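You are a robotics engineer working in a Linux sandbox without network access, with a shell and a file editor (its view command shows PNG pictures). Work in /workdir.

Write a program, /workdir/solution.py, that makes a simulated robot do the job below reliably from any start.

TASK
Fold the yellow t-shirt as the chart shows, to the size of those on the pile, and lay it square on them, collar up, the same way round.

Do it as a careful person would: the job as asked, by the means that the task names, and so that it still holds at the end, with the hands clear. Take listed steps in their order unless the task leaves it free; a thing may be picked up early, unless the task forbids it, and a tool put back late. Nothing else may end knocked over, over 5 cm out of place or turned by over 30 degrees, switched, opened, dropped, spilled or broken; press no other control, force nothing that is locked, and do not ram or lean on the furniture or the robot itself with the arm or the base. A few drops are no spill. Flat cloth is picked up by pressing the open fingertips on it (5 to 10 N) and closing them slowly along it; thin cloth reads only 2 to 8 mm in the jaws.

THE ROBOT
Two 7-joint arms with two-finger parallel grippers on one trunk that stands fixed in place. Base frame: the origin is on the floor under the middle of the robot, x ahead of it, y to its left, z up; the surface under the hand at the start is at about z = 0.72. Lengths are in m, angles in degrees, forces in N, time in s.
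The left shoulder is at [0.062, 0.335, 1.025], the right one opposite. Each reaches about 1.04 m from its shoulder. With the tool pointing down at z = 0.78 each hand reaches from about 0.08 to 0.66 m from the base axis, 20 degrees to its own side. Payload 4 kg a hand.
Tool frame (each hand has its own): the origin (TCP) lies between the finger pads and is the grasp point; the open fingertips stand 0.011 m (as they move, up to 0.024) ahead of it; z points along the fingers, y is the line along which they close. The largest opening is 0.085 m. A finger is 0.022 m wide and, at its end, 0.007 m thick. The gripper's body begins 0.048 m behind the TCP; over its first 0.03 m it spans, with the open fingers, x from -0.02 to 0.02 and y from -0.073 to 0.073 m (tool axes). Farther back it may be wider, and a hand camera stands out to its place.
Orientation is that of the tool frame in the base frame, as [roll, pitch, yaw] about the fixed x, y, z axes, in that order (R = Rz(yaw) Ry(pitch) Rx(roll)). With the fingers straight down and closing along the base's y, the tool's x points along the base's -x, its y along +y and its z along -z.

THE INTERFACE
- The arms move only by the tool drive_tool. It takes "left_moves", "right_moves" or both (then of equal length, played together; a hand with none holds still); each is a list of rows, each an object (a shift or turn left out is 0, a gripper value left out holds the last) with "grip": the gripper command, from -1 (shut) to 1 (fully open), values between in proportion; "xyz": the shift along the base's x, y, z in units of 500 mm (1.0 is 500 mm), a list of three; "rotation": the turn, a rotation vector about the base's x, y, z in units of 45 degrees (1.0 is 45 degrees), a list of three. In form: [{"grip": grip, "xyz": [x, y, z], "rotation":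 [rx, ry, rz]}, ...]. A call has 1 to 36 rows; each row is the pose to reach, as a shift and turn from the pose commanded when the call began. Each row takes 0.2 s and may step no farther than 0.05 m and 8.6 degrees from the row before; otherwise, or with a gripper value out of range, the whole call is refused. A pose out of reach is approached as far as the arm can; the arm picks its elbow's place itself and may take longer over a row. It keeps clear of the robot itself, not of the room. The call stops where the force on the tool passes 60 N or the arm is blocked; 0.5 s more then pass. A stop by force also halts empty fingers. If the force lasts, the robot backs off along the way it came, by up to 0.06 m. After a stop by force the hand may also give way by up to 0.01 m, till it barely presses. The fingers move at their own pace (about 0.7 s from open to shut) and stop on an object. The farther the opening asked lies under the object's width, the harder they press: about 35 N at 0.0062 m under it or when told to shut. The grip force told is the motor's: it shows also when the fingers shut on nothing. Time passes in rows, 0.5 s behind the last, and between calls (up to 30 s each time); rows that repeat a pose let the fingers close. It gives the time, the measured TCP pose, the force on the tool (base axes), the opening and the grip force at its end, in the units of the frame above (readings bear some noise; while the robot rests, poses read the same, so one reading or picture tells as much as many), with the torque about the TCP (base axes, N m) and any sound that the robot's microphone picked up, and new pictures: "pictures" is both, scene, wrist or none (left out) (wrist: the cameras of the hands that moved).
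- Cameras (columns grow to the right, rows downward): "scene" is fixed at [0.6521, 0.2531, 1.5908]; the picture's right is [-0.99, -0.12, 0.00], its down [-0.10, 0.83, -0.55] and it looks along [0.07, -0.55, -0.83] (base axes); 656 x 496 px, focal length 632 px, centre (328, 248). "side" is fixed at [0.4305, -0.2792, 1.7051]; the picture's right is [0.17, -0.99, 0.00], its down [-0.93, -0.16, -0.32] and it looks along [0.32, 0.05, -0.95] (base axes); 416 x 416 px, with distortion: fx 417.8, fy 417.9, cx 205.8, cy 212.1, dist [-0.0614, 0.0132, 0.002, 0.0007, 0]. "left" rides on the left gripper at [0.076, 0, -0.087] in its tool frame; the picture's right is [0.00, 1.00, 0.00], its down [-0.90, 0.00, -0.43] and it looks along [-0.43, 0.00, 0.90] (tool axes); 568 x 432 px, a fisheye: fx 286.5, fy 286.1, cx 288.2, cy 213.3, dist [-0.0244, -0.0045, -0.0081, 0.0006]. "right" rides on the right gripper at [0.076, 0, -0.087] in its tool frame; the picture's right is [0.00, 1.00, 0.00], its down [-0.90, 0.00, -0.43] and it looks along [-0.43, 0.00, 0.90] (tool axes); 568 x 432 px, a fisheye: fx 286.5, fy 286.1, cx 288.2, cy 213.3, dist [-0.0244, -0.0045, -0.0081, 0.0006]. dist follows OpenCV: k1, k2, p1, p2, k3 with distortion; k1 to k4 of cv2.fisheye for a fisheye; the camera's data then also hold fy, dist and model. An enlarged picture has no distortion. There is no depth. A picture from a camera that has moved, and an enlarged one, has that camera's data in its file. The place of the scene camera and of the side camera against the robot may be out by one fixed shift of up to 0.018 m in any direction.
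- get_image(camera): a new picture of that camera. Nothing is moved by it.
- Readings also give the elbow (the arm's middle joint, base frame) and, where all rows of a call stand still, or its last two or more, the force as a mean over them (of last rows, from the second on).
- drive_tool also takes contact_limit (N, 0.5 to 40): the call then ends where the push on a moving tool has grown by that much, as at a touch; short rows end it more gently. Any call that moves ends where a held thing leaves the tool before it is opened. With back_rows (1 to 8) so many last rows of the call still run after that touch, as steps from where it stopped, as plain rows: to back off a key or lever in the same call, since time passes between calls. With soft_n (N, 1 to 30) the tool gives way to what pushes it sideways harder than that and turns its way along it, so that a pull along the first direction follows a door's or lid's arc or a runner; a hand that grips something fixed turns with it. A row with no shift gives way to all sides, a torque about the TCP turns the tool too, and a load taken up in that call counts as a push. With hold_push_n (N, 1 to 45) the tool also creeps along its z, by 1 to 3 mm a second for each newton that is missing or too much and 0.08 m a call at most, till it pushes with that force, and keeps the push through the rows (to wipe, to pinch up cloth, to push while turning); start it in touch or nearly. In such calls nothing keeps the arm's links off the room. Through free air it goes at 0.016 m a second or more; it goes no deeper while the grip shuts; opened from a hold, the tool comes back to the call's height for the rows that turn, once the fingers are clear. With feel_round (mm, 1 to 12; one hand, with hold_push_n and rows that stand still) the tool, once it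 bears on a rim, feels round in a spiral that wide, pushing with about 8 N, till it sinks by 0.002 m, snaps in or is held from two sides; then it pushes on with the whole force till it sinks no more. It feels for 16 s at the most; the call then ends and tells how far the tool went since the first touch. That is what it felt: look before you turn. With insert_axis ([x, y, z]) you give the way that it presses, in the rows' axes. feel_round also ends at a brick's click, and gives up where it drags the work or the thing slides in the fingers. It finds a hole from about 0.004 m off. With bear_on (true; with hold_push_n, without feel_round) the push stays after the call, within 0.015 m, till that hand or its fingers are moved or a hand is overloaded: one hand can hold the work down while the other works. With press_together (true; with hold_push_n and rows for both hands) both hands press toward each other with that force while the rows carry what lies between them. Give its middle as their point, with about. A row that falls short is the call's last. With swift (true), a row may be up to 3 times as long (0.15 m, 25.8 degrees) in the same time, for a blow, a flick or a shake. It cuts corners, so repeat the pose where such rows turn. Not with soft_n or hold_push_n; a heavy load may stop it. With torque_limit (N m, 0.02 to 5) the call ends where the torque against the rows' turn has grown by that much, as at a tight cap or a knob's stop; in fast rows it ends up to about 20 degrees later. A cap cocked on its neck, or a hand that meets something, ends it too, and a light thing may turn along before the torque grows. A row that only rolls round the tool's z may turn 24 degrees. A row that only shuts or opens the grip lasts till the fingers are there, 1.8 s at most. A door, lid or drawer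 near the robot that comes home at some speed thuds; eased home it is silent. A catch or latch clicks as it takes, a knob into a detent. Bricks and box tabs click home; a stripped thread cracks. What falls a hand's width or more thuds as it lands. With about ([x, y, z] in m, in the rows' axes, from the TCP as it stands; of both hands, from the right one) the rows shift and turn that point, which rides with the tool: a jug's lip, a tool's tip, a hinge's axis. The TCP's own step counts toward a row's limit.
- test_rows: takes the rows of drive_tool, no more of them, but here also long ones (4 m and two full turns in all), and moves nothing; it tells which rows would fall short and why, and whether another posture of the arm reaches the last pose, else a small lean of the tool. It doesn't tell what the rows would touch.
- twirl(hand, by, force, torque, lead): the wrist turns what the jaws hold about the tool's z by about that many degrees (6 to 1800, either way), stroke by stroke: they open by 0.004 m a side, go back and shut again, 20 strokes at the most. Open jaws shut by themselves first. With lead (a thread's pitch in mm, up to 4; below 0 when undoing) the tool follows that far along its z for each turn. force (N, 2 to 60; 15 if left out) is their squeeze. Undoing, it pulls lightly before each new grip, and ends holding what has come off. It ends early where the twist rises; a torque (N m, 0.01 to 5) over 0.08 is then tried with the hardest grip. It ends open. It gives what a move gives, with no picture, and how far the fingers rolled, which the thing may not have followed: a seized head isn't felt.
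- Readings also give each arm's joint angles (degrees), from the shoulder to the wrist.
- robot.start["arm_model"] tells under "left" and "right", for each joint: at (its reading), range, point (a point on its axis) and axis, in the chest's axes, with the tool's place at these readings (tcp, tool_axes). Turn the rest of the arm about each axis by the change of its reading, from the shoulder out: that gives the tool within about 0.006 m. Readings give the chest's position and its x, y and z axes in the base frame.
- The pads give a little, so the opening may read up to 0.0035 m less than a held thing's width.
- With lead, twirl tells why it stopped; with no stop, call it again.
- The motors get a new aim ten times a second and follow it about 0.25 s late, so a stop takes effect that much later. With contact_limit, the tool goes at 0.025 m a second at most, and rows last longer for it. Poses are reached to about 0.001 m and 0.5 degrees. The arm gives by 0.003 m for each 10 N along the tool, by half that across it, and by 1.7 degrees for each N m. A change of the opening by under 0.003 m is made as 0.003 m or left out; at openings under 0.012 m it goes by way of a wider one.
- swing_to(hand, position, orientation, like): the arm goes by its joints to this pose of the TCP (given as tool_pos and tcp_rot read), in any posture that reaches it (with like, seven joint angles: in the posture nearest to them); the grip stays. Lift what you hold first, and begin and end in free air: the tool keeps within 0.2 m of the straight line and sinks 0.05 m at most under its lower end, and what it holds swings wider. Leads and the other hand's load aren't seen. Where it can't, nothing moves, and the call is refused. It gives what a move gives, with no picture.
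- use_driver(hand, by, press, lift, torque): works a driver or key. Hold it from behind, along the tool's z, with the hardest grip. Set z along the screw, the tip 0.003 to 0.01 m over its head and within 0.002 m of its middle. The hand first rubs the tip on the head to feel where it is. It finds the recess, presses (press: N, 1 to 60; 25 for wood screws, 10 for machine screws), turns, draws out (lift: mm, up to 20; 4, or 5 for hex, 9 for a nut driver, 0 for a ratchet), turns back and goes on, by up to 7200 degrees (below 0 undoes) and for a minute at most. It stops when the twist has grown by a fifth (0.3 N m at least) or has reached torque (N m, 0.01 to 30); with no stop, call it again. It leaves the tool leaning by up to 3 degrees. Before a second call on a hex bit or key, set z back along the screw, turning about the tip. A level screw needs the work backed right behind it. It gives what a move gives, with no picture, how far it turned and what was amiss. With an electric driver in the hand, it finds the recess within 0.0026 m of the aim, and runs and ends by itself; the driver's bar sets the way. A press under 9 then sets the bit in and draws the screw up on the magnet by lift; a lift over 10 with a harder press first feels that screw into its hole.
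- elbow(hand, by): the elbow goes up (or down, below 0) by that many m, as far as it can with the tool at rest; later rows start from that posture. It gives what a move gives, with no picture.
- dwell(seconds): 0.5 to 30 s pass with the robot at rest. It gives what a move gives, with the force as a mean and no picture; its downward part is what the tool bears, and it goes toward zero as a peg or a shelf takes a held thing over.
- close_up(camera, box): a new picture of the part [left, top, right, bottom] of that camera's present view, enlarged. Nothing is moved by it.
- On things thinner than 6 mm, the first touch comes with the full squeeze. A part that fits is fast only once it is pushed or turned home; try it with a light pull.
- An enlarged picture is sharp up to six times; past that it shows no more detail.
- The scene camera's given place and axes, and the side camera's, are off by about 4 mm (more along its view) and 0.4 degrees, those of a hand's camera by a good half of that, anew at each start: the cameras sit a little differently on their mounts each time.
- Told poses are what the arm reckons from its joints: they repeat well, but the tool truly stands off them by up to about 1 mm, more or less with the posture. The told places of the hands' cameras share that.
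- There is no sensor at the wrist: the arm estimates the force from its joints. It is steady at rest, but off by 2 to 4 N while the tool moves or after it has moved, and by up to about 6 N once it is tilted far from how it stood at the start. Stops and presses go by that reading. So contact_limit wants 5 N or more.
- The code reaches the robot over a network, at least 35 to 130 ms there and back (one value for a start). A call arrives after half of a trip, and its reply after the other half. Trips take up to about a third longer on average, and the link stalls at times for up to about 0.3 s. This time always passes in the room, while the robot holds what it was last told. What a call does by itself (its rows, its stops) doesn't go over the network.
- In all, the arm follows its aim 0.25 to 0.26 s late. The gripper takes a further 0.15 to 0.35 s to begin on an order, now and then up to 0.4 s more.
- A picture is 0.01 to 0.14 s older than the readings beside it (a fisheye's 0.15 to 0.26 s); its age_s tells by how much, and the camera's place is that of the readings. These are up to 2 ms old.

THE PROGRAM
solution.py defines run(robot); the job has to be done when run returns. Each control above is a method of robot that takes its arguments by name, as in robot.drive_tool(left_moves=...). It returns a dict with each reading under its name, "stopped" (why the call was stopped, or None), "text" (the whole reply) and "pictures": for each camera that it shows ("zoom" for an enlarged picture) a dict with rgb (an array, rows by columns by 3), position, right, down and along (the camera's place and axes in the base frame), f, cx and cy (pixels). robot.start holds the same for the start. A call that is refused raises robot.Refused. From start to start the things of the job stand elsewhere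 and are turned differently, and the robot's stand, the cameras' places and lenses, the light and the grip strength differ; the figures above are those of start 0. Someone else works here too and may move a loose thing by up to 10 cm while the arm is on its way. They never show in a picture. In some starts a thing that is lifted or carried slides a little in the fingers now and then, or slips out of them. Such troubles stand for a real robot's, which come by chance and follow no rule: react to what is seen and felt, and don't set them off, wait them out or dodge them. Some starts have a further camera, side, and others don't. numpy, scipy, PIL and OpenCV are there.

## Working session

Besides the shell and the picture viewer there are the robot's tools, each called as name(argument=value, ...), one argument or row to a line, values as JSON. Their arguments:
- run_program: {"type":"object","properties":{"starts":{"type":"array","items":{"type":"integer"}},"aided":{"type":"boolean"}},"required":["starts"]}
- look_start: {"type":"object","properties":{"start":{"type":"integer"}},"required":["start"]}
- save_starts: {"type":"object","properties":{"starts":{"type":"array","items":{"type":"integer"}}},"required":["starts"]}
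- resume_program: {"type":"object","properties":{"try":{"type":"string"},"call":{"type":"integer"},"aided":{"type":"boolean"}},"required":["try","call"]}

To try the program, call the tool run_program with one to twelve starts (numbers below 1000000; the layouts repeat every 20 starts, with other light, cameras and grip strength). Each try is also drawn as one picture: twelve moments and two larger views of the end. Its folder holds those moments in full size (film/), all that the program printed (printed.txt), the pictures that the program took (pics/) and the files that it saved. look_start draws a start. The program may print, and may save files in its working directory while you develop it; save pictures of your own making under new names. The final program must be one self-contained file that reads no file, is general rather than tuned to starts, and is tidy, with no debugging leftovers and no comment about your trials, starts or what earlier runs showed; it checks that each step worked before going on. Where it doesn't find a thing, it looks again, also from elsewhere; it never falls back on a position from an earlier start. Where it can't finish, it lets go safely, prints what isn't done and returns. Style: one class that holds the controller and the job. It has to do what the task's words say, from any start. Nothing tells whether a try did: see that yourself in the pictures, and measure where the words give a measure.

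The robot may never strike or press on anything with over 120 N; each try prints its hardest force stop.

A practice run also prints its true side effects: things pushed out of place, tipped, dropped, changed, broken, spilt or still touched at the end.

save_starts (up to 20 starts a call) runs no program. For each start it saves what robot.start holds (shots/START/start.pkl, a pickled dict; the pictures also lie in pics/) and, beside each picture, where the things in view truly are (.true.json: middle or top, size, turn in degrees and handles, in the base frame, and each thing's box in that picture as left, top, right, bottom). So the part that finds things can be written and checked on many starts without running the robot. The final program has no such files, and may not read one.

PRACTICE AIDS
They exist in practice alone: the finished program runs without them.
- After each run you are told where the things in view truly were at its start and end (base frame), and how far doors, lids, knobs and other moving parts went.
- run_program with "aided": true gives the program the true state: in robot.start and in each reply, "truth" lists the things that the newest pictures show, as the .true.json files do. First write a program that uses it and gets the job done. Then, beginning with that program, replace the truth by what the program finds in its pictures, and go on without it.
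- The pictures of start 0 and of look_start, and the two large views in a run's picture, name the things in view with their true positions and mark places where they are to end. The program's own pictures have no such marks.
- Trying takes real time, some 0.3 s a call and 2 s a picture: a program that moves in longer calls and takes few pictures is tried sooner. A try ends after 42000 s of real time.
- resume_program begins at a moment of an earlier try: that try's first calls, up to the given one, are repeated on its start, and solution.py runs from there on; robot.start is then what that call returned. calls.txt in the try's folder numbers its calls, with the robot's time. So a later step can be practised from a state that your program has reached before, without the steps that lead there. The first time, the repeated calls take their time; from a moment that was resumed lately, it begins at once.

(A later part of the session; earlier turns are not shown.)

```bash
cd /workdir; cat src/10_vision.py src/20_motion.py
```

```text
# ---- pictures ----

def project(picture, points):
    """Where points fall in a hand's picture (column, row), and whether they show there clear of the fingers."""
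    offset = points - picture["position"]
    x, y, z = (offset @ picture[axis] for axis in ("right", "down", "along"))
    if picture.get("model") == "fisheye":
        radius = np.hypot(x, y) + 1e-9
        theta = np.arctan2(radius, z)
        scale = theta * np.polyval([*picture["dist"][::-1], 1], theta ** 2) / radius
        shown = theta < 0.95
    else:
        scale = 1 / np.maximum(z, 0.01)
        shown = z > 0.01
    column = picture["f"] * x * scale + picture["cx"]
    row = picture.get("fy", picture["f"]) * y * scale + picture["cy"]
    rows, columns = picture["rgb"].shape[:2]
    shown &= (column > 1) & (column < columns - 2) & (row > 1) & (row < rows - 2)
    if picture.get("fingers_shut"):
        shown &= y < 0.125 * z + 0.7 * np.maximum(np.abs(x) - 0.2 * z, 0)
    else:
        shown &= (y < 0.125 * z) | ((np.abs(x) < 0.30 * z) & (y < 0.38 * z))
    return column, row, shown


def top_view(picture, centre, half, res, height=0.002):
    """Sort what a picture shows on the plane at this height into table, yellow cloth and the blue of a print."""
    origin = np.asarray(centre, float) - half
    steps = np.arange(round(2 * half / res) + 1) * res
    x, y = np.meshgrid(origin[0] + steps, origin[1] + steps, indexing="ij")
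    column, row, seen = project(picture, np.dstack([x, y, np.full_like(x, TABLE_Z + height)]))
    rgb = cv2.GaussianBlur(picture["rgb"].astype(np.float32), (0, 0), 0.9)
    rgb = cv2.remap(rgb, column.astype(np.float32), row.astype(np.float32), cv2.INTER_LINEAR)
    if not seen.any():
        return View(origin, res, seen, seen, seen, seen)
    blueness = np.log((rgb[..., 2] + 4) / (rgb[..., 0] + 4))
    light = rgb[..., 0] / np.percentile(rgb[..., 0][seen], 70)
    bluest = np.sort(blueness[seen & (light > 0.45)])
    level = bluest[max(len(bluest) // 2, len(bluest) - round(0.08 / res ** 2))]
    return View(origin, res, seen, seen & (np.abs(blueness - level) < 0.10) & (light > 0.3),
                seen & (blueness < level - 0.58), seen & (blueness > level + 0.22))


def relief(pictures, view):
    """The height of the surface at each cell of a view: that at which the pictures' grain agrees best, where it does agree."""
    def blurred(image, sigma):
        return cv2.GaussianBlur(image, (0, 0), sigma)

    places = cells_of(view, np.ones_like(view.seen)).reshape(*view.seen.shape, 2)
    shades = [np.log(blurred(picture["rgb"].astype(np.float32).sum(2), 0.7) + 10) for picture in pictures]
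    grains = [shade - blurred(shade, 4) for shade in shades]
    heights = np.arange(-0.004, 0.13, 0.002)
    agreement = []
    for height in heights:
        points = np.dstack([places, np.full(view.seen.shape, TABLE_Z + height)])
        seen = [cv2.remap(grain, *np.float32(project(picture, points)[:2]), cv2.INTER_LINEAR) for picture, grain in zip(pictures, grains)]
        seen = [grain / np.sqrt(blurred(grain ** 2, 2) + 1e-5) for grain in seen]
        agreement.append(blurred(np.mean([a * b for a, b in itertools.combinations(seen, 2)], 0), 4))
    return np.where(np.max(agreement, 0) > 0.3, heights[np.argmax(agreement, 0)], 0.0)


def disc(radius):
    size = 2 * max(1, round(radius)) + 1
    return cv2.getStructuringElement(cv2.MORPH_ELLIPSE, (size, size))


def morph(mask, operation, radius):
    return cv2.morphologyEx(mask.astype(np.uint8), operation, disc(radius)) > 0


def cells_of(view, mask):
    return view.origin + view.res * np.argwhere(mask)


def sample(view, image, points):
    index = np.moveaxis((np.asarray(points) - view.origin) / view.res, -1, 0)
    return ndimage.map_coordinates(image.astype(np.float32), index.reshape(2, -1), order=1).reshape(index.shape[1:])


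def hull_mask(view, points):
    corners = cv2.convexHull(np.round(16 * (points - view.origin) / view.res).astype(np.int32)[:, ::-1].copy())
    return cv2.fillConvexPoly(np.zeros(view.seen.shape, np.uint8), corners, 1, shift=4) > 0


def largest(mask):
    labels, count = ndimage.label(mask)
    return labels == 1 + np.argmax(np.bincount(labels.ravel())[1:]) if count else mask


def rectangle(frame, length, width):
    return place(frame, np.array([1, 1, -1, -1]) * length / 2, np.array([1, -1, -1, 1]) * width / 2)


def best_frame(cost, guess):
    simplex = guess + np.vstack([np.zeros(3), np.diag([0.01, 0.01, 5])])
    return optimize.minimize(cost, guess, method="Nelder-Mead", options={"initial_simplex": simplex, "xatol": 1e-3, "fatol": 1e-4}).x


def outline(half, spacing=0.008):
    """Points along the outline that has this left half, and the outward direction at each."""
    corners = np.vstack([half, half[-2::-1] * (1, -1)])
    points, normals = [], []
    for a, b in zip(corners, corners[1:]):
        count = math.ceil(np.linalg.norm(b - a) / spacing)
        points += [a + (b - a) * (k + 0.5) / count for k in range(count)]
        normals += [left_of(unit(b - a))] * count
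    return np.array(points), np.array(normals)


def find_pile(picture, centre, half, res):
    """The frame (middle, heading of the collar) of the printed thing that has a folded shirt's outline, and its fit."""
    view = top_view(picture, centre, half, res, PILE_HEIGHT - 0.011)
    solid = ndimage.binary_fill_holes(view.cloth | view.ink)
    blurred = cv2.GaussianBlur(solid.astype(np.float32), (0, 0), 0.005 / res)
    points, normals = outline(FOLDED)
    camera = picture["position"]

    def fit(frame):
        edge, outward = place(frame, *points.T), place((0, 0, frame[2]), *normals.T)
        foot = (camera[:2] - edge) * 0.02 / (camera[2] - TABLE_Z)
        edge += foot * ((foot * outward).sum(1) > 0)[:, None]
        return np.mean(sample(view, blurred, edge - 0.007 * outward) - sample(view, blurred, edge + 0.007 * outward))

    best = (None, 0.0)
    prints, count = ndimage.label(morph(view.ink & morph(solid, cv2.MORPH_ERODE, 0.02 / res), cv2.MORPH_DILATE, 0.012 / res))
    for label in range(1, count + 1):
        spot = cells_of(view, prints == label).mean(0)
        guess = max((np.append(place((*spot, heading), s, t), heading) for heading in range(-180, 180, 10)
                     for s in (0.045, 0.06) for t in (-0.02, -0.005)), key=fit)
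        frame = best_frame(lambda frame: -fit(frame), guess)
        if fit(frame) > best[1]:
            best = (frame, fit(frame))
    return best


def pile_mask(view, picture, pile):
    """The cells of a view of the table that the pile covers or hides."""
    corners = rectangle(pile, PILE_SIZE[0] + 0.02, PILE_SIZE[1] + 0.02)
    camera = picture["position"]
    spread = (camera[2] - TABLE_Z) / (camera[2] - TABLE_Z - PILE_HEIGHT)
    return hull_mask(view, np.vstack([corners, camera[:2] + (corners - camera[:2]) * spread]))


def front_edge(view, top, beside):
    """The table's edge toward the robot, as a frame on it that heads into the table."""
    points = cells_of(view, top & morph(beside, cv2.MORPH_DILATE, 1.5))
    points = points[np.linalg.norm(points, axis=1) < 0.9]
    best = np.zeros(len(points), bool)
    for heading in np.arange(-80, 80, 0.5):
        depth = points @ along(heading)
        counts, bins = np.histogram(depth, np.arange(0.0, 0.8, 0.008))
        near = np.abs(depth - bins[np.argmax(counts)] - 0.004) < 0.008
        if near.sum() > best.sum():
            best = near
    if best.sum() * view.res < 0.3:
        return None
    middle = points[best].mean(0)
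    normal = np.linalg.svd(points[best] - middle, full_matrices=False)[2][1]
    return np.append(middle, angle_of(normal * np.sign(normal @ middle)))


def plan_lane(view, blocked, edge, pile, shirt):
    """Where to spread the shirt: the frame of its hem at which both hands have the most reach and room to spare."""
    room = (ndimage.distance_transform_edt(~blocked) - ndimage.distance_transform_edt(blocked)) * view.res
    hems = np.stack(np.meshgrid(np.arange(0.3, 0.8, 0.005), np.arange(-0.7, 0.7, 0.005)), -1).reshape(-1, 2)
    hems = hems[np.abs(local(edge, hems)[:, 0] - 0.07) < 0.12]
    beside = (*pile[:2], edge[2])
    hems = hems[local(beside, hems)[:, 1] * np.sign(local(beside, shirt)[1]) > 0.2]
    s, t = (grid.ravel() for grid in np.meshgrid(np.linspace(0, SHIRT_LENGTH, 12), np.linspace(-1, 1, 7)))
    body, sleeves = (t * np.interp(s, [0.0, 0.18, 0.34, SHIRT_LENGTH], half) for half in ([0.175, 0.175, 0.165, 0.06], [0.175, 0.2, 0.24, 0.1]))
    best = (-np.inf,)
    for heading in range(-44, 41, 4):
        def at(s, t):
            return hems + place((0, 0, heading), s, t)

        def clearance(t):
            return sample(view, room, hems[:, None] + place((0, 0, heading), s, t)).min(1)

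        lay = [1.045 - distance(hand, at(SHIRT_LENGTH - 0.03, SIDE[hand] * 0.135)) for hand in HANDS]
        pick = [0.98 - distance(hand, at(0.31, SIDE[hand] * 0.135)) for hand in HANDS]
        fold = [1.0 - np.min([np.maximum(distance(hand, at(0.02, side * 0.14)), distance(OTHER[hand], at(0.335, side * 0.215)))
                               for hand in HANDS], 0) for side in (1, -1)]
        inside = [local(edge, at(0, side * SHIRT_HALF))[:, 0] - 0.005 for side in (1, -1)]
        spare = clearance(sleeves) + 0.01
        clear = [2 * clearance(body), np.maximum(spare, 0.5 * spare)]
        margins = np.array([np.min(margin, 0) for margin in (lay, pick, fold, inside, clear)])
        askew = np.radians(np.abs(np.degrees(np.arctan2(*at(0.2, 0).T[::-1])) - heading))
        score = np.minimum(margins.min(0), 0.025) + 4 * np.minimum(margins.min(0), 0.005) - 0.03 * askew ** 2
        score += 0.2 * np.minimum(margins, [[0.06], [0.1], [0.1], [0.04], [0.06]]).sum(0)
        i = np.argmax(score)
        if score[i] > best[0]:
            best = (score[i], np.append(hems[i], heading), margins[:, i])
    return best[1:]


def sight_of(view, cloth):
    """The largest piece of this cloth."""
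    mask = ndimage.binary_fill_holes(largest(morph(cloth, cv2.MORPH_OPEN, 2)))
    ink = cells_of(view, largest(view.ink & morph(mask, cv2.MORPH_ERODE, 2)))
    return Sight(view, mask, cells_of(view, mask), mask.sum() * view.res ** 2, ink.mean(0) if len(ink) * view.res ** 2 > 2e-4 else None)


def widest_pair(points):
    """The two points of an outline that lie farthest apart."""
    hull = cv2.convexHull(points.astype(np.float32))[:, 0].astype(float)
    i, j = np.unravel_index(np.argmax(np.linalg.norm(hull[:, None] - hull, axis=2)), (len(hull),) * 2)
    return hull[i], hull[j]


def corner_at(points, tip):
    """A corner of the cloth: its tip, and the heading in which it sticks out."""
    return tip, angle_of(tip - points[np.linalg.norm(points - tip, axis=1) < 0.04].mean(0))


def corner_toward(points, heading):
    return corner_at(points, points[np.argmax(points @ along(heading))])


def outermost(points, s, side):
    """How far to this side points (s, t) reach at this station."""
    near = np.abs(points[:, 0] - s) < 0.006
    return (side * points[near, 1]).max() if near.any() else 0.0


def end_of(points, t, end):
    """How far ahead (end 1) or back (end -1) points (s, t) reach on this line."""
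    return end * outermost(points[:, ::-1], t, end)


def match_shirt(sight):
    """The frame of the flat shirt whose outline best follows the cloth's, if only in part, and the length over which it does."""
    res, half, middle = 0.005, 66, 0.22
    shrink = sight.view.res / res
    small = cv2.GaussianBlur(cv2.resize(sight.mask.astype(np.float32), None, fx=shrink, fy=shrink, interpolation=cv2.INTER_AREA), (0, 0), 0.8)
    places = sight.view.origin + (np.moveaxis(np.indices(small.shape), 0, -1) + 0.5) * res - sight.view.res / 2
    points, normals = outline(SHIRT - (middle, 0), res)
    best = (None, -np.inf)
    for heading in range(-180, 180, 4):
        def cells(points):
            return np.round(place((0, 0, heading), *points.T) / res + half).astype(np.int32)

        kernel = cv2.fillPoly(np.zeros((2 * half + 1,) * 2, np.float32), [cells(points)[:, ::-1].copy()], 5 * res ** 2)
        for inside in (1, -1):
            np.add.at(kernel, tuple(cells(points - inside * 0.008 * normals).T), inside * res)
        score = cv2.filter2D(small, -1, kernel, borderType=cv2.BORDER_CONSTANT) - 5 * sight.area
        if sight.ink is not None:
            print_at = places + place((0, 0, heading), PRINT_AT[0] - middle, PRINT_AT[1])
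            score -= 5 * np.maximum(np.linalg.norm(print_at - sight.ink, axis=2) - 0.03, 0)
        cell = np.unravel_index(score.argmax(), score.shape)
        if score[cell] > best[1]:
            best = (np.append(place((*places[cell], heading), -middle), heading), score[cell])
    return best


def fit_shirt(sight, heading, sides=(1, -1)):
    """The frame (middle of the hem, heading of the collar) of a shirt whose named sides lie spread, and its outline's error."""
    outside = (ndimage.distance_transform_edt(~sight.mask) - ndimage.distance_transform_edt(sight.mask)) * sight.view.res
    across = np.linspace(-0.12 if -1 in sides else -0.06, 0.12 if 1 in sides else 0.06, 17)
    s = np.concatenate([*(np.linspace(0.05, 0.22, 9) for _ in sides), np.interp(np.abs(across), BODY[:2:-1, 1], BODY[:2:-1, 0])])
    t = np.concatenate([*(np.full(9, side * SHIRT_HALF) for side in sides), across])

    def offsets(frame):
        return sample(sight.view, outside, place(frame, s, t))

    def cost(frame):
        return np.log1p((offsets(frame) / 0.006) ** 2).mean()

    guesses = []
    for turned in heading + np.arange(-40, 41, 5):
        frame = (*sight.points.mean(0), turned)
        guesses.append(np.append(place(frame, local(frame, sight.points)[:, 0].max() - SHIRT_LENGTH, -0.04 * sum(sides)), turned))
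    frame = best_frame(cost, min(guesses, key=cost))
    return frame, math.sqrt(np.mean(offsets(frame) ** 2))


def fit_box(points, heading):
    """The rectangle that best fits a folded thing lying about this way."""
    def extent(turned):
        return np.percentile(local((0, 0, turned), points), [2, 98], axis=0)

    heading = min(heading + np.arange(-40, 40.5, 0.5), key=lambda turned: np.prod(np.diff(extent(turned), axis=0)))
    low, high = extent(heading)
    frame = np.append(place((0, 0, heading), *(low + high) / 2), heading)
    return Box(frame, *(high - low) / 0.96, local(frame, points))


def overhang(box):
    """How far a box's points stand out over it: behind it, to its right, ahead of it and to its left."""
    return np.concatenate([-box.points.min(0), box.points.max(0)]) - np.tile([box.length, box.width], 2) / 2


class ShirtFolder:
    def __init__(self, robot):
        self.robot = robot
        self.reply = robot.start
        self.aim = {hand: self.measured(hand, WIDE) for hand in HANDS}
        self.ahead = {hand: bearing(hand, self.aim[hand].tip) for hand in HANDS}
        self.edge = self.pile = self.lane = self.shirt_at = None

    # ---- moving the arms ----

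    def measured(self, hand, width):
        rot = Rotation.from_euler("xyz", self.reply[hand + "_tcp_rot"], degrees=True)
        fingers = rot.apply(UP)
        slant = along(angle_of(fingers)) * math.degrees(math.acos(np.clip(-fingers[2], -1, 1)))
        pose = Pose(np.array(self.reply[hand + "_tool_pos"]) + fingers * finger_lead(width), 0.0, slant, width)
        facing = -(rotation_of(pose).inv() * rot).as_rotvec(degrees=True)[2]
        return pose._replace(facing=bearing(hand, pose.tip) + wrap(facing - bearing(hand, pose.tip)))

    def drive(self, rows, **options):
        """Send rows of poses; True if they all ran and the hands got to the last."""
        moves = {}
        for hand, poses in rows.items():
            start = self.aim[hand]
            moves[hand + "_moves"] = [
                {"grip": float(np.clip(2 * pose.width / WIDE - 1, -1, 1)),
                 "xyz": ((tcp_of(pose) - tcp_of(start)) / 0.5).tolist(),
                 "rotation": ((rotation_of(pose) * rotation_of(start).inv()).as_rotvec() / (math.pi / 4)).tolist()}
                for pose in poses]
        self.reply = self.robot.drive_tool(**moves, **options)
        arrived = not self.reply["stopped"]
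        for hand, poses in rows.items():
            got = self.measured(hand, poses[-1].width)
            arrived &= np.linalg.norm(got.tip - poses[-1].tip) < 0.025
            arrived &= (rotation_of(got) * rotation_of(poses[-1]).inv()).magnitude() < 0.15
        for hand, poses in rows.items():
            self.aim[hand] = poses[-1] if arrived and not options else self.measured(hand, poses[-1].width)
        return bool(arrived)

    @staticmethod
    def rows_needed(a, b):
        turn = 4 * max((rotation_of(blend(a, b, f + 0.25)) * rotation_of(blend(a, b, f)).inv()).magnitude() for f in (0, 0.375, 0.75))
        sway = 0.024 * turn + 1.6 * abs(finger_lead(b.width) - finger_lead(a.width))
        way = np.linalg.norm(b.tip - a.tip)
        return max(1, math.ceil(max(way / b.step, (way + sway) / 0.049, turn / 0.143) - 1e-6))

    def move(self, paths, **options):
        """Take the hands through their poses in step with each other."""
        rows = {hand: [] for hand in paths}
        last = {hand: self.aim[hand] for hand in paths}
        for i in range(max(len(path) for path in paths.values())):
            goal = {hand: path[min(i, len(path) - 1)] for hand, path in paths.items()}
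            count = max(self.rows_needed(last[hand], goal[hand]) for hand in paths)
            for hand in paths:
                rows[hand] += [blend(last[hand], goal[hand], (k + 1) / count) for k in range(count)]
            last = goal
        total = len(next(iter(rows.values())))
        return all(self.drive({hand: poses[i:i + 36] for hand, poses in rows.items()}, **options)
                   for i in range(0, total, 36))

    def go(self, paths, **options):
        if not self.move(paths, **options):
            raise Setback(self.reply["stopped"] or "an arm fell short")

    def travel(self, paths):
        """Take the hands up and then through free air to these poses; one after the other where the arms are in each other's way."""
        def arrives(hands):
            return self.move({hand: [self.clear_of_table(hand), *paths[hand]] for hand in hands})

        if arrives(paths) or any(not self.reply["stopped"] and all([arrives([hand]) for hand in HANDS]) for _ in range(2)):
            return
        raise Setback(self.reply["stopped"] or "an arm fell short")

    def go_pairs(self, *pairs):
        self.go({hand: [pair[hand] for pair in pairs] for hand in HANDS})

    def swing(self, hand, pose):
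        """Go to a pose in free air with the elbow up, where it is clear of the walls and of the other arm."""
        like = [-SIDE[hand] * bearing(hand, pose.tip), 15, 0, 85, 0, 55, 0]
        try:
            self.reply = self.robot.swing_to(hand=hand, position=tcp_of(pose._replace(width=self.aim[hand].width)).tolist(),
                                             orientation=rotation_of(pose).as_euler("xyz", degrees=True).tolist(), like=like)
        except self.robot.Refused:
            return False
        self.aim[hand] = self.measured(hand, self.aim[hand].width)
        return not self.reply["stopped"]

    def straighten(self, hand):
        """Bring the elbow back up where it has wandered to the side."""
        if abs(self.reply[hand + "_joint angles"][2]) > 35:
            self.swing(hand, self.aim[hand])

    @staticmethod
    def camera_pose(position, heading, pitch):
        """The pose that puts a hand's camera here, looking pitch degrees up from straight down."""
        pose = Pose(np.array(position), heading, along(heading) * (pitch + CAMERA_TILT), WIDE)
        return shifted(pose, -rotation_of(pose).apply(CAMERA_ON_TOOL - UP * finger_lead(WIDE)))

    def picture(self, hand):
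        return {**self.robot.get_image(camera=hand)["pictures"][hand], "fingers_shut": self.aim[hand].width < 0.01}

    def parked(self, hand, busy):
        """A pose of waiting, well to its own side of the place where the other hand is busy."""
        aside = max(local(self.edge, busy)[1] + SIDE[hand] * 0.45, local(self.edge, self.pile[:2])[1] - 0.38)
        aside -= local(self.edge, SHOULDER[hand][:2])[1]
        heading = self.edge[2] + math.degrees(math.asin(np.clip(aside / 0.54, -0.95, 0.95)))
        heading = SIDE[hand] * np.clip(SIDE[hand] * heading, -25, 60)
        return Pose(above(SHOULDER[hand][:2] + 0.54 * along(heading), 0.32), heading, 10 * along(heading), WIDE)

    def clear_of_table(self, hand):
        pose = self.aim[hand]
        return pose._replace(tip=above(pose.tip, max(0.10, pose.tip[2] - TABLE_Z)), step=0.045)

    def from_pile(self, points):
        return np.linalg.norm(np.maximum(np.abs(local(self.pile, points)) - np.array(PILE_SIZE) / 2, 0), axis=-1)

    def clear_of_pile(self, pose, by=0.006):
        points = gripper_points(pose)
        return not ((self.from_pile(points[:, :2]) < 0.012) & (points[:, 2] < TABLE_Z + PILE_HEIGHT + by)).any()

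    def over_pile(self, pose):
        """The pose, raised as far as it takes to clear the pile."""
        while not self.clear_of_pile(pose):
            pose = shifted(pose, UP * 0.005)
        return pose

    @staticmethod
    def nearest_hand(*spots):
        return min(HANDS, key=lambda hand: max(distance(hand, spot) for spot in spots))
```

```bash
cd /workdir; cat src/30_survey.py src/40_spread.py
```

```text
    # ---- finding the table, the pile and the shirt ----

    def survey(self):
        """Look over the table till its edge, the pile and the shirt are found, and choose the lane for the work."""
        pictures = []
        for turned in (0, 20, -12):
            def lookout(hand, reach, pitch):
                heading = self.ahead[hand] + turned
                return self.camera_pose(above(SHOULDER[hand][:2] + reach * along(heading), 0.50), heading, pitch)

            for hand in HANDS[::-1 if turned < 0 else 1]:
                self.swing(hand, lookout(hand, 0.50, 0))
            pictures += [self.picture(hand) for hand in HANDS]
            self.move({hand: [lookout(hand, 0.58, 20)] for hand in HANDS})
            pictures += [self.picture(hand) for hand in HANDS]
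            if self.map_table(pictures):
                return
        raise Setback("the table, the pile and the shirt are not all in sight")

    def map_table(self, pictures):
        centre, half, res = (0.6, 0.0), 0.95, 0.004
        pile, fit = max((find_pile(picture, centre, half, res) for picture in pictures), key=lambda found: found[1])
        views = [top_view(picture, centre, half, res) for picture in pictures]
        view = views[0]
        table = largest(morph(np.any([v.table for v in views], 0), cv2.MORPH_OPEN, 5))
        cloth = np.any([v.cloth | v.ink for v in views], 0)
        edge = front_edge(view, table, morph(np.any([v.seen & ~v.table for v in views], 0) & ~table & ~cloth, cv2.MORPH_OPEN, 4))
        if fit < 0.5 or edge is None:
            return False
        inward = local(edge, cells_of(view, np.ones_like(table)))[:, 0].reshape(table.shape)
        labels, _ = ndimage.label(cloth & (inward > -0.05) & (inward < 0.62))
        on_table = np.isin(labels, labels[morph(table, cv2.MORPH_DILATE, 3) & (labels > 0)])
        shirt = sight_of(view, on_table & ~np.any([pile_mask(view, picture, pile) for picture in pictures], 0))
        if shirt.area < 0.008:
            return False
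        blocked = morph((inward > 0.03) & ~table & ~on_table, cv2.MORPH_OPEN, 5)
        blocked |= hull_mask(view, rectangle(pile, PILE_SIZE[0] + 0.01, PILE_SIZE[1] + 0.01))
        self.pile, self.edge, self.shirt_at = pile, edge, shirt.points.mean(0)
        self.lane, self.margins = plan_lane(view, blocked, edge, pile, self.shirt_at)
        return True

    def look_from(self, hand, xy, height, heading, pitch):
        self.travel({hand: [self.camera_pose(above(xy, height), heading, pitch)], OTHER[hand]: [self.parked(OTHER[hand], xy)]})
        for arm in HANDS:
            self.straighten(arm)
        return self.picture(hand)

    def shirt_in(self, picture, middle, thick):
        view = top_view(picture, middle, 0.45, 0.002, thick)
        return sight_of(view, (view.cloth | view.ink) & ~pile_mask(view, picture, self.pile))

    def see_shirt(self, middle=None, thick=0.004, height=0.54):
        """The shirt from above, looked for round this place, else in the lane, and then all over the table."""
        middle = place(self.lane, 0.21) if middle is None else middle
        for _ in range(2):
            xy = middle - 0.26 * height * along(self.lane[2])
            sight = self.shirt_in(self.look_from(self.nearest_hand(middle), xy, height, self.lane[2], -3), middle, thick)
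            if sight.area > 0.012:
                return sight
            self.survey()
            middle = self.shirt_at
        raise Setback("the shirt is not in sight")

    def see_pile(self):
        hand = self.nearest_hand(self.pile)
        heading = bearing(hand, self.pile)
        return self.look_from(hand, self.pile[:2] - 0.06 * along(heading), 0.46, heading, 0)

    def find_pile_again(self):
        pile, fit = find_pile(self.see_pile(), self.pile[:2], 0.3, 0.002)
        if fit < 0.5:
            self.survey()
        else:
            self.pile = pile

    # ---- taking hold of cloth and letting go ----

    def holds(self, hand):
        return self.aim[hand].width == 0 and self.reply[hand + "_grip_width"] > 0.0012

    def check_holds(self, hands=HANDS):
        if not all(self.holds(hand) for hand in hands):
            raise Setback("the cloth has slipped out of the fingers")

    def straddle(self, hand, spot, outward, facing, tilt, thick=0.0, draw=0.004, width=0.04, turns=48, floor=0.0, other=None):
        """The poses, open and shut, of a pinch with one finger on the cloth at this spot and the other outward of it."""
        tilts = np.arange(-36, 67, 2)
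        options = []
        for turned in range(-turns, turns + 1, 8):
            out = along(facing + turned + math.copysign(90, wrap(outward - facing)))
            slants = np.outer(tilts, along(facing + turned)) - out * math.degrees(math.asin(thick / width))
            costs = strain(hand, above(spot + out * width / 2, floor + 0.008), slants, other) + np.abs(tilts - tilt) / 3 + abs(turned) / 2
            options += [(cost, facing + turned, slant, out) for cost, slant in zip(costs, slants) if np.isfinite(cost)]
        for _, facing, slant, out in sorted(options, key=lambda option: option[0]):
            pose = resting(Pose(None, facing, slant, width), spot + out * width / 2, floor - PRESS)
            if floor >= PILE_HEIGHT or self.clear_of_pile(pose):
                return pose, resting(pose, spot + out * draw, floor - PRESS, width=0.0)
        raise OutOfReach(f"the {hand} hand has no room to pinch the cloth")

    def straddles(self, wishes, **options):
        """Pinches for the hands' wishes (spot, outward, facing, tilt); the nearer hand makes way for the farther one."""
        grips = {}
        for hand in far_first({hand: wish[0] for hand, wish in wishes.items()}):
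            grips[hand] = self.straddle(hand, *wishes[hand], other=grips.get(OTHER[hand], [None])[0], **options)
        return grips

    def approach(self, poses):
        """Bring these hands to just above these poses, and the other one out of the way."""
        paths = {hand: [shifted(pose, UP * rise) for rise in (0.10, 0.055, 0.03)] for hand, pose in poses.items()}
        for hand in set(HANDS) - set(poses):
            paths[hand] = [self.parked(hand, poses[OTHER[hand]].tip[:2])]
        self.travel(paths)

    def check_pinch(self, hands, thickness=0.0):
        if not all(self.holds(hand) and self.reply[hand + "_grip_width"] > thickness for hand in hands):
            self.let_go()
            raise Miss("the fingers have missed the cloth")

    def pinch(self, grips, strokes=5, thickness=0.0):
        """Set the open fingertips on the cloth and close them along it."""
        self.approach({hand: grip[0] for hand, grip in grips.items()})
        rows = {}
        for hand, (opened, shut) in grips.items():
            self.aim[hand] = self.measured(hand, opened.width)
            sway = np.append(along(opened.facing), 0) * 0.0015
            rows[hand] = [shifted(opened, UP * 0.01), shifted(opened, UP * 0.003), opened]
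            rows[hand] += [shifted(blend(opened, shut, min(1, k / strokes)), sway * (k % 2)) for k in range(1, strokes + 3)]
        self.go(rows)
        self.check_pinch(grips, thickness)

    @staticmethod
    def letting_go(hand, pose, onward, rows, other=None):
        """The poses for a way of letting go, with the hand moving on in this direction."""
        way = rows[-2][0]
        most = max(66, np.linalg.norm(pose.slant) + 3)
        slant = reach(hand, pose.tip[:2] + onward * way, height_of(pose), pose.facing, pose.slant, most, other=other).slant
        return [resting(pose, pose.tip[:2] + onward * on, height_of(pose) + rise, width=width, step=0.045,
                        slant=pose.slant + (slant - pose.slant) * min(1, on / way)) for on, rise, width in rows]

    def let_go(self):
        """Lower whatever the hands hold up into the lane, and open them."""
        for hand in HANDS:
            self.aim[hand] = self.measured(hand, self.aim[hand].width)
        shut = [hand for hand in HANDS if self.aim[hand].width == 0]
        if any(self.holds(hand) and height_of(self.aim[hand]) > 0.08 for hand in shut):
            for pair in (self.pair(0.3, 0.3, 0.11, 35), self.pair(0.06, 0.05, 0.11, 25)):
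                self.move({hand: [pair[hand]] for hand in shut})
        self.move({hand: [shifted(self.aim[hand], UP * rise, width=0.04) for rise in (0.004, 0.008, 0.012, 0.016, 0.05)]
                   for hand in HANDS})

    def slide(self, frame, goal, thick):
        """Press the open fingertips on the cloth in the middle of this frame, and slide and turn it on the table to the goal."""
        hand = self.nearest_hand(frame, goal)
        turn = 1.04 * wrap(goal[2] - frame[2])
        facing = bearing(hand, frame) - turn / 4
        leans = [np.linalg.norm(reach(hand, spot[:2], 0.02, facing, np.zeros(2)).slant) for spot in (frame, goal)]
        start = Pose(above(frame, thick), facing, along(facing) * leans[0], WIDE)
        self.approach({hand: start})
        self.move({hand: [resting(start, frame, 0.004)]}, contact_limit=5)
        pressed = Pose(np.append(goal[:2], self.aim[hand].tip[2]), facing, along(bearing(hand, goal)) * leans[1], WIDE, 0.012)
        self.move({hand: [pressed._replace(facing=facing + turn * share) for share in (0.2, 1)]}, hold_push_n=8)
        self.move({hand: [shifted(self.aim[hand], UP * 0.05, step=0.025)]})

    # ---- spreading the shirt ----

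    def pair(self, s, height, half, tilt, toe_in=20, step=0.045):
        """Poses of both hands side by side in the lane."""
        heading = self.lane[2]
        return {hand: reach(hand, place(self.lane, s, side * half), height, heading - side * toe_in, tilt * along(heading - side * 20), 100, step)
                for hand, side in SIDE.items()}

    def corner_grips(self, corners, style, deeper):
        """Pinches for the corners (tip, heading) that the hands are to take."""
        across = corners["left"][0] - corners["right"][0]
        heading = self.lane[2] + np.clip(wrap(angle_of(across) - 90 - self.lane[2]), -20, 20)
        wishes = {}
        for hand, (tip, sticking_out) in corners.items():
            facing = heading - SIDE[hand] * style.toe_in
            flank = math.copysign(90, wrap(sticking_out - facing))
            askew = wrap(sticking_out - facing - flank)
            facing += askew - np.clip(askew, -55, 55)
            spot = tip - (style.inset + deeper) * along(sticking_out) - style.draw * along(facing + flank)
            wishes[hand] = spot, facing + flank, facing, 25 if np.linalg.norm(across) < 0.2 else 10
        return self.straddles(wishes, draw=style.draw)

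    def farthest(self, half, limit):
        """How far along the lane, up to this limit, both hands can hold the shirt up."""
        def reachable(s):
            self.pair(s, HANG_HEIGHT - 0.08, half, 45)
            self.pair(s, HANG_HEIGHT, half, 45)
            return s

        return first_possible(reachable, np.arange(limit, 0.1, -0.01))

    def hold_up(self, style):
        """Lift the shirt clear of the table and draw it taut between the hands; gives half their distance."""
        left, right = (self.aim[hand].tip[:2] for hand in HANDS)
        picked = local(self.lane, (left + right) / 2)[0]
        half = np.clip(np.linalg.norm(left - right) / 2 - 0.008, 0.07, style.widest - 0.005)
        s, tilt = (self.farthest(0.15, SHIRT_LENGTH) - style.swing, 60) if style.swing else (0.25, 45)
        self.go_pairs({hand: shifted(self.aim[hand], UP * 0.06, step=0.03) for hand in HANDS},
                      self.pair((picked + s) / 2, 0.25, half, 30, (style.toe_in + 20) / 2), self.pair(s, HANG_HEIGHT, half, tilt, style.toe_in),
                      self.pair(s, HANG_HEIGHT + 0.002, half, tilt, style.toe_in))
        self.check_holds()
        slack = self.move({hand: [pose] for hand, pose in self.pair(s, HANG_HEIGHT, style.widest, tilt, style.toe_in).items()}, contact_limit=5)
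        self.check_holds()
        return np.linalg.norm(self.aim["left"].tip - self.aim["right"].tip) / 2 - (0 if slack else 0.008)

    def lay_down(self, half, style):
        """Draw the hanging shirt along the lane onto the table, and let go of it."""
        onward, drop = (1, 0.05) if style.away else (-1, 0.015)

        def pair(s, height, tilt, step=0.045):
            return self.pair(s, height, half, tilt, style.toe_in, step)

        def descent(far):
            start, end = (style.near, far)[::onward]
            if style.swing:
                out = pair(start, HANG_HEIGHT, 60, 0.0495)
                way = [{hand: shifted(pose, -style.swing * np.append(along(self.lane[2]), 0), step=0.01) for hand, pose in out.items()},
                       out, pair(start, HANG_HEIGHT - 0.08, 60)]
            else:
                way = [pair(start + onward * on, HANG_HEIGHT - down, 25 if style.away else 45) for on, down in ((0, 0), (0.015, 0.05))]
            way += [pair((start + end) / 2, 0.21 if style.swing else 0.23, 35), pair(end - 0.04 * onward, drop + 0.03, 30), pair(end, drop, 30, 0.02)]
            return {hand: [pair[hand] for pair in way] + self.letting_go(hand, way[-1][hand], -along(self.lane[2] - SIDE[hand] * style.splay), STROKE)
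                    for hand in HANDS}

        limit = 0.40 if style.away else self.farthest(0.15, SHIRT_LENGTH) if style.swing else SHIRT_LENGTH + 0.05
        paths = first_possible(descent, np.arange(limit, 0.2, -0.01))
        self.go({hand: [self.over_pile(pose) for pose in path] for hand, path in paths.items()})

    def handiest_spot(self, shirt, misses):
        """A spot on the cloth near one of its ends, where a hand comes at it most easily."""
        inner = cells_of(shirt.view, morph(shirt.mask, cv2.MORPH_ERODE, (0.015 + 0.004 * misses) / shirt.view.res))
        inner = inner[(local(self.edge, inner)[:, 0] > 0.03) & (self.from_pile(inner) > 0.05)]
        if not len(inner):
            return shirt.points.mean(0)
        stretch = np.maximum(np.minimum(*(distance(hand, inner) for hand in HANDS)) - 0.85, 0)
        return inner[np.argmax(np.linalg.norm(inner - shirt.points.mean(0), axis=1) - 3 * stretch)]

    def lay_across(self, spot, height):
        """Pinch the shirt with one hand at this spot, which lies no higher than this; hang it up, and lay it across the lane."""
        hand = self.nearest_hand(spot)

        def pose(xy, height, step=0.045):
            return reach(hand, xy, height, bearing(hand, xy), 10 * along(bearing(hand, xy)), 90, step)

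        def way(half):
            far, middle, near = (place(self.lane, 0.16, SIDE[hand] * t) for t in (-half, 0, half))
            poses = [pose(spot, 0.3), pose((2 * spot + far) / 3, 0.56), pose(far, 0.54), pose(far, 0.46), pose(middle, 0.24), pose(near, 0.04)]
            return poses + self.letting_go(hand, poses[-1], unit(near - far), DROP)

        path = first_possible(way, (0.16, 0.12, 0.08, 0.04))
        start = pose(spot, height)._replace(width=0.05)
        self.approach({hand: start})
        self.move({hand: [resting(start, spot, 0.0)]}, contact_limit=6)
        self.go({hand: [self.aim[hand]._replace(width=width) for width in (0.04, 0.03, 0.02, 0.01, 0, 0, 0)]})
        self.check_pinch([hand])
        self.go({hand: [self.over_pile(pose) for pose in path], OTHER[hand]: [self.parked(OTHER[hand], self.lane[:2])]})

    def side_by_side(self, a, b):
        """The ways to share two corners between the hands."""
        apart = local(self.lane, a[0])[1] - local(self.lane, b[0])[1]
        ways = [dict(zip(HANDS, order)) for order in ((a, b), (b, a))[::1 if apart > 0 else -1]]
        return ways if abs(apart) < 0.1 else ways[:1]

    def known_holds(self, shirt, points, last):
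        """Where the shirt's outline can be made out: the holds that lead to its hanging by the hem, front toward the robot."""
        frame, fit = match_shirt(shirt)
        hem = {side: corner_toward(points, frame[2] + side * 135) for side in (1, -1)}
        top = {side: corner_toward(points, frame[2] + side * 60) for side in (1, -1)}
        has_hem = {side: np.linalg.norm(hem[side][0] - place(frame, 0, side * SHIRT_HALF)) < 0.04 for side in hem}
        has_top = {side: (local(frame, top[side][0]) * (1, side) > (0.2, 0.1)).all() for side in top}
        if fit < (0.45 if all(has_hem.values()) else 0.52):
            return
        print_may_hide = local(frame, shirt.points)[:, 0].max() < 0.4
        face_up = shirt.ink is not None or (print_may_hide and abs(wrap(frame[2] - self.lane[2])) > 90)
        turn = abs(wrap(frame[2] + 180 * face_up - self.lane[2]))
        by_hem, by_top = ({hand: ends[-side if face_up else side] for hand, side in SIDE.items()} for ends in (hem, top))
        if turn < 110:
            holds = [(BY_HEM, by_hem)] * (all(has_hem.values()) and not face_up) + [(BY_TOP, by_top)] * all(has_top.values())
            yield from holds[::-1 if last is BY_HEM else 1]
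        for side in (1, -1):
            if has_hem[side] and has_top[side]:
                yield from ((BY_CORNERS, corners) for corners in self.side_by_side(hem[side], top[side]))

    def holds_for(self, shirt, last, lay):
        """The ways (style, corner for each hand) to take the shirt next, the most promising first."""
        on_table = local(self.edge, shirt.points)[:, 0] > -0.03
        points = shirt.points[on_table & (np.minimum(*(distance(hand, shirt.points) for hand in HANDS)) < 0.97)]
        if len(points) < 500:
            return
        heading = self.lane[2]
        if last is BY_HEAP:
            ahead = points @ along(heading)
            yield BY_TOP, {"left": corner_toward(points[ahead < ahead.min() + 0.2], heading + 85), "right": corner_toward(points, heading - 130)}
        if last is BY_TOP:
            near = {hand: corner_toward(points, heading + side * 145) for hand, side in SIDE.items()}
            if abs(np.linalg.norm(near["left"][0] - near["right"][0]) - 2 * SHIRT_HALF) < 0.05:
                yield BY_HEM, near
        yield from self.known_holds(shirt, shirt.points[on_table], last)
        if last is not None:
            far = {hand: corner_toward(points, heading + side * 60) for hand, side in SIDE.items()}
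            if lay % 4 and np.linalg.norm(far["left"][0] - far["right"][0]) > 0.2:
                yield BY_CORNERS, far
            lowest = corner_toward(points, heading)
            opposite = corner_at(points, points[np.argmax(np.linalg.norm(points - lowest[0], axis=1))])
            yield from ((BY_CORNERS, corners) for corners in self.side_by_side(lowest, opposite))
        ends = [corner_at(points, tip) for tip in widest_pair(points)]
        yield from ((BY_HEAP if shirt.area < HEAP_AREA else BY_CORNERS, corners) for corners in self.side_by_side(*ends))

    def choose_hold(self, shirt, last, lay, misses):
        """The best hold that the hands can take; after misses a deeper one, and then the next best."""
        possible = []
        for style, corners in self.holds_for(shirt, last, lay):
            try:
                depths = 0.01 * (misses % 2) + 0.012 * np.arange(7 if style is BY_TOP else 3)
                possible.append((style, first_possible(lambda deeper: self.corner_grips(corners, style, deeper), depths)))
            except OutOfReach:
                continue
            if len(possible) > misses // 2:
                break
        return possible[misses // 2 % len(possible)] if possible else (None, None)

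    def lies_ready(self, shirt, leeway):
        """The shirt's frame if it lies flat and face down in the lane, else None."""
        frame, error = fit_shirt(shirt, self.lane[2])
        outline = local(frame, shirt.points)
        whole = all(outermost(outline, 0.07, side) > 0.135 and (side * outline[:, 1]).max() > 0.175 - 5 * leeway for side in (1, -1))
        in_lane = abs(wrap(frame[2] - self.lane[2])) < 18 and np.linalg.norm(frame[:2] - self.lane[:2]) < 0.08
        hem = np.median([end_of(outline, t, -1) for t in np.linspace(-0.11, 0.11, 7)])
        return frame if shirt.ink is None and error < 0.0078 + leeway and whole and in_lane and hem < 0.021 + 4 * leeway else None

    def spread(self, shirt):
        """Hang the shirt by two corners and lay it out, by better ones each time, till it lies flat and face down."""
        last, misses = None, 0
        for lay in range(MOST_LAYS):
            frame = self.lies_ready(shirt, min(0.0003 * max(0, lay - 3), 0.003))
            if frame is not None:
                return frame, shirt
            style, grips = self.choose_hold(shirt, last, lay, misses)
            try:
                if grips:
                    self.pinch(grips, 4 if style.draw > 0.01 else 5)
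                    self.lay_down(self.hold_up(style), style)
                elif lay == 0 and shirt.area < HEAP_AREA:
                    self.slide((*shirt.points.mean(0), 0), (*place(self.lane, 0.14, 0.015), 0), 0.05)
                else:
                    self.lay_across(self.handiest_spot(shirt, misses), 0.05)
                last, misses = style, 0
            except Miss:
                misses += 1
            except Setback:
                self.let_go()
                last, misses = None, 0
            shirt = self.see_shirt(shirt.points.mean(0) if misses and last is None else None)
        raise Setback("the shirt would not lie flat")
```

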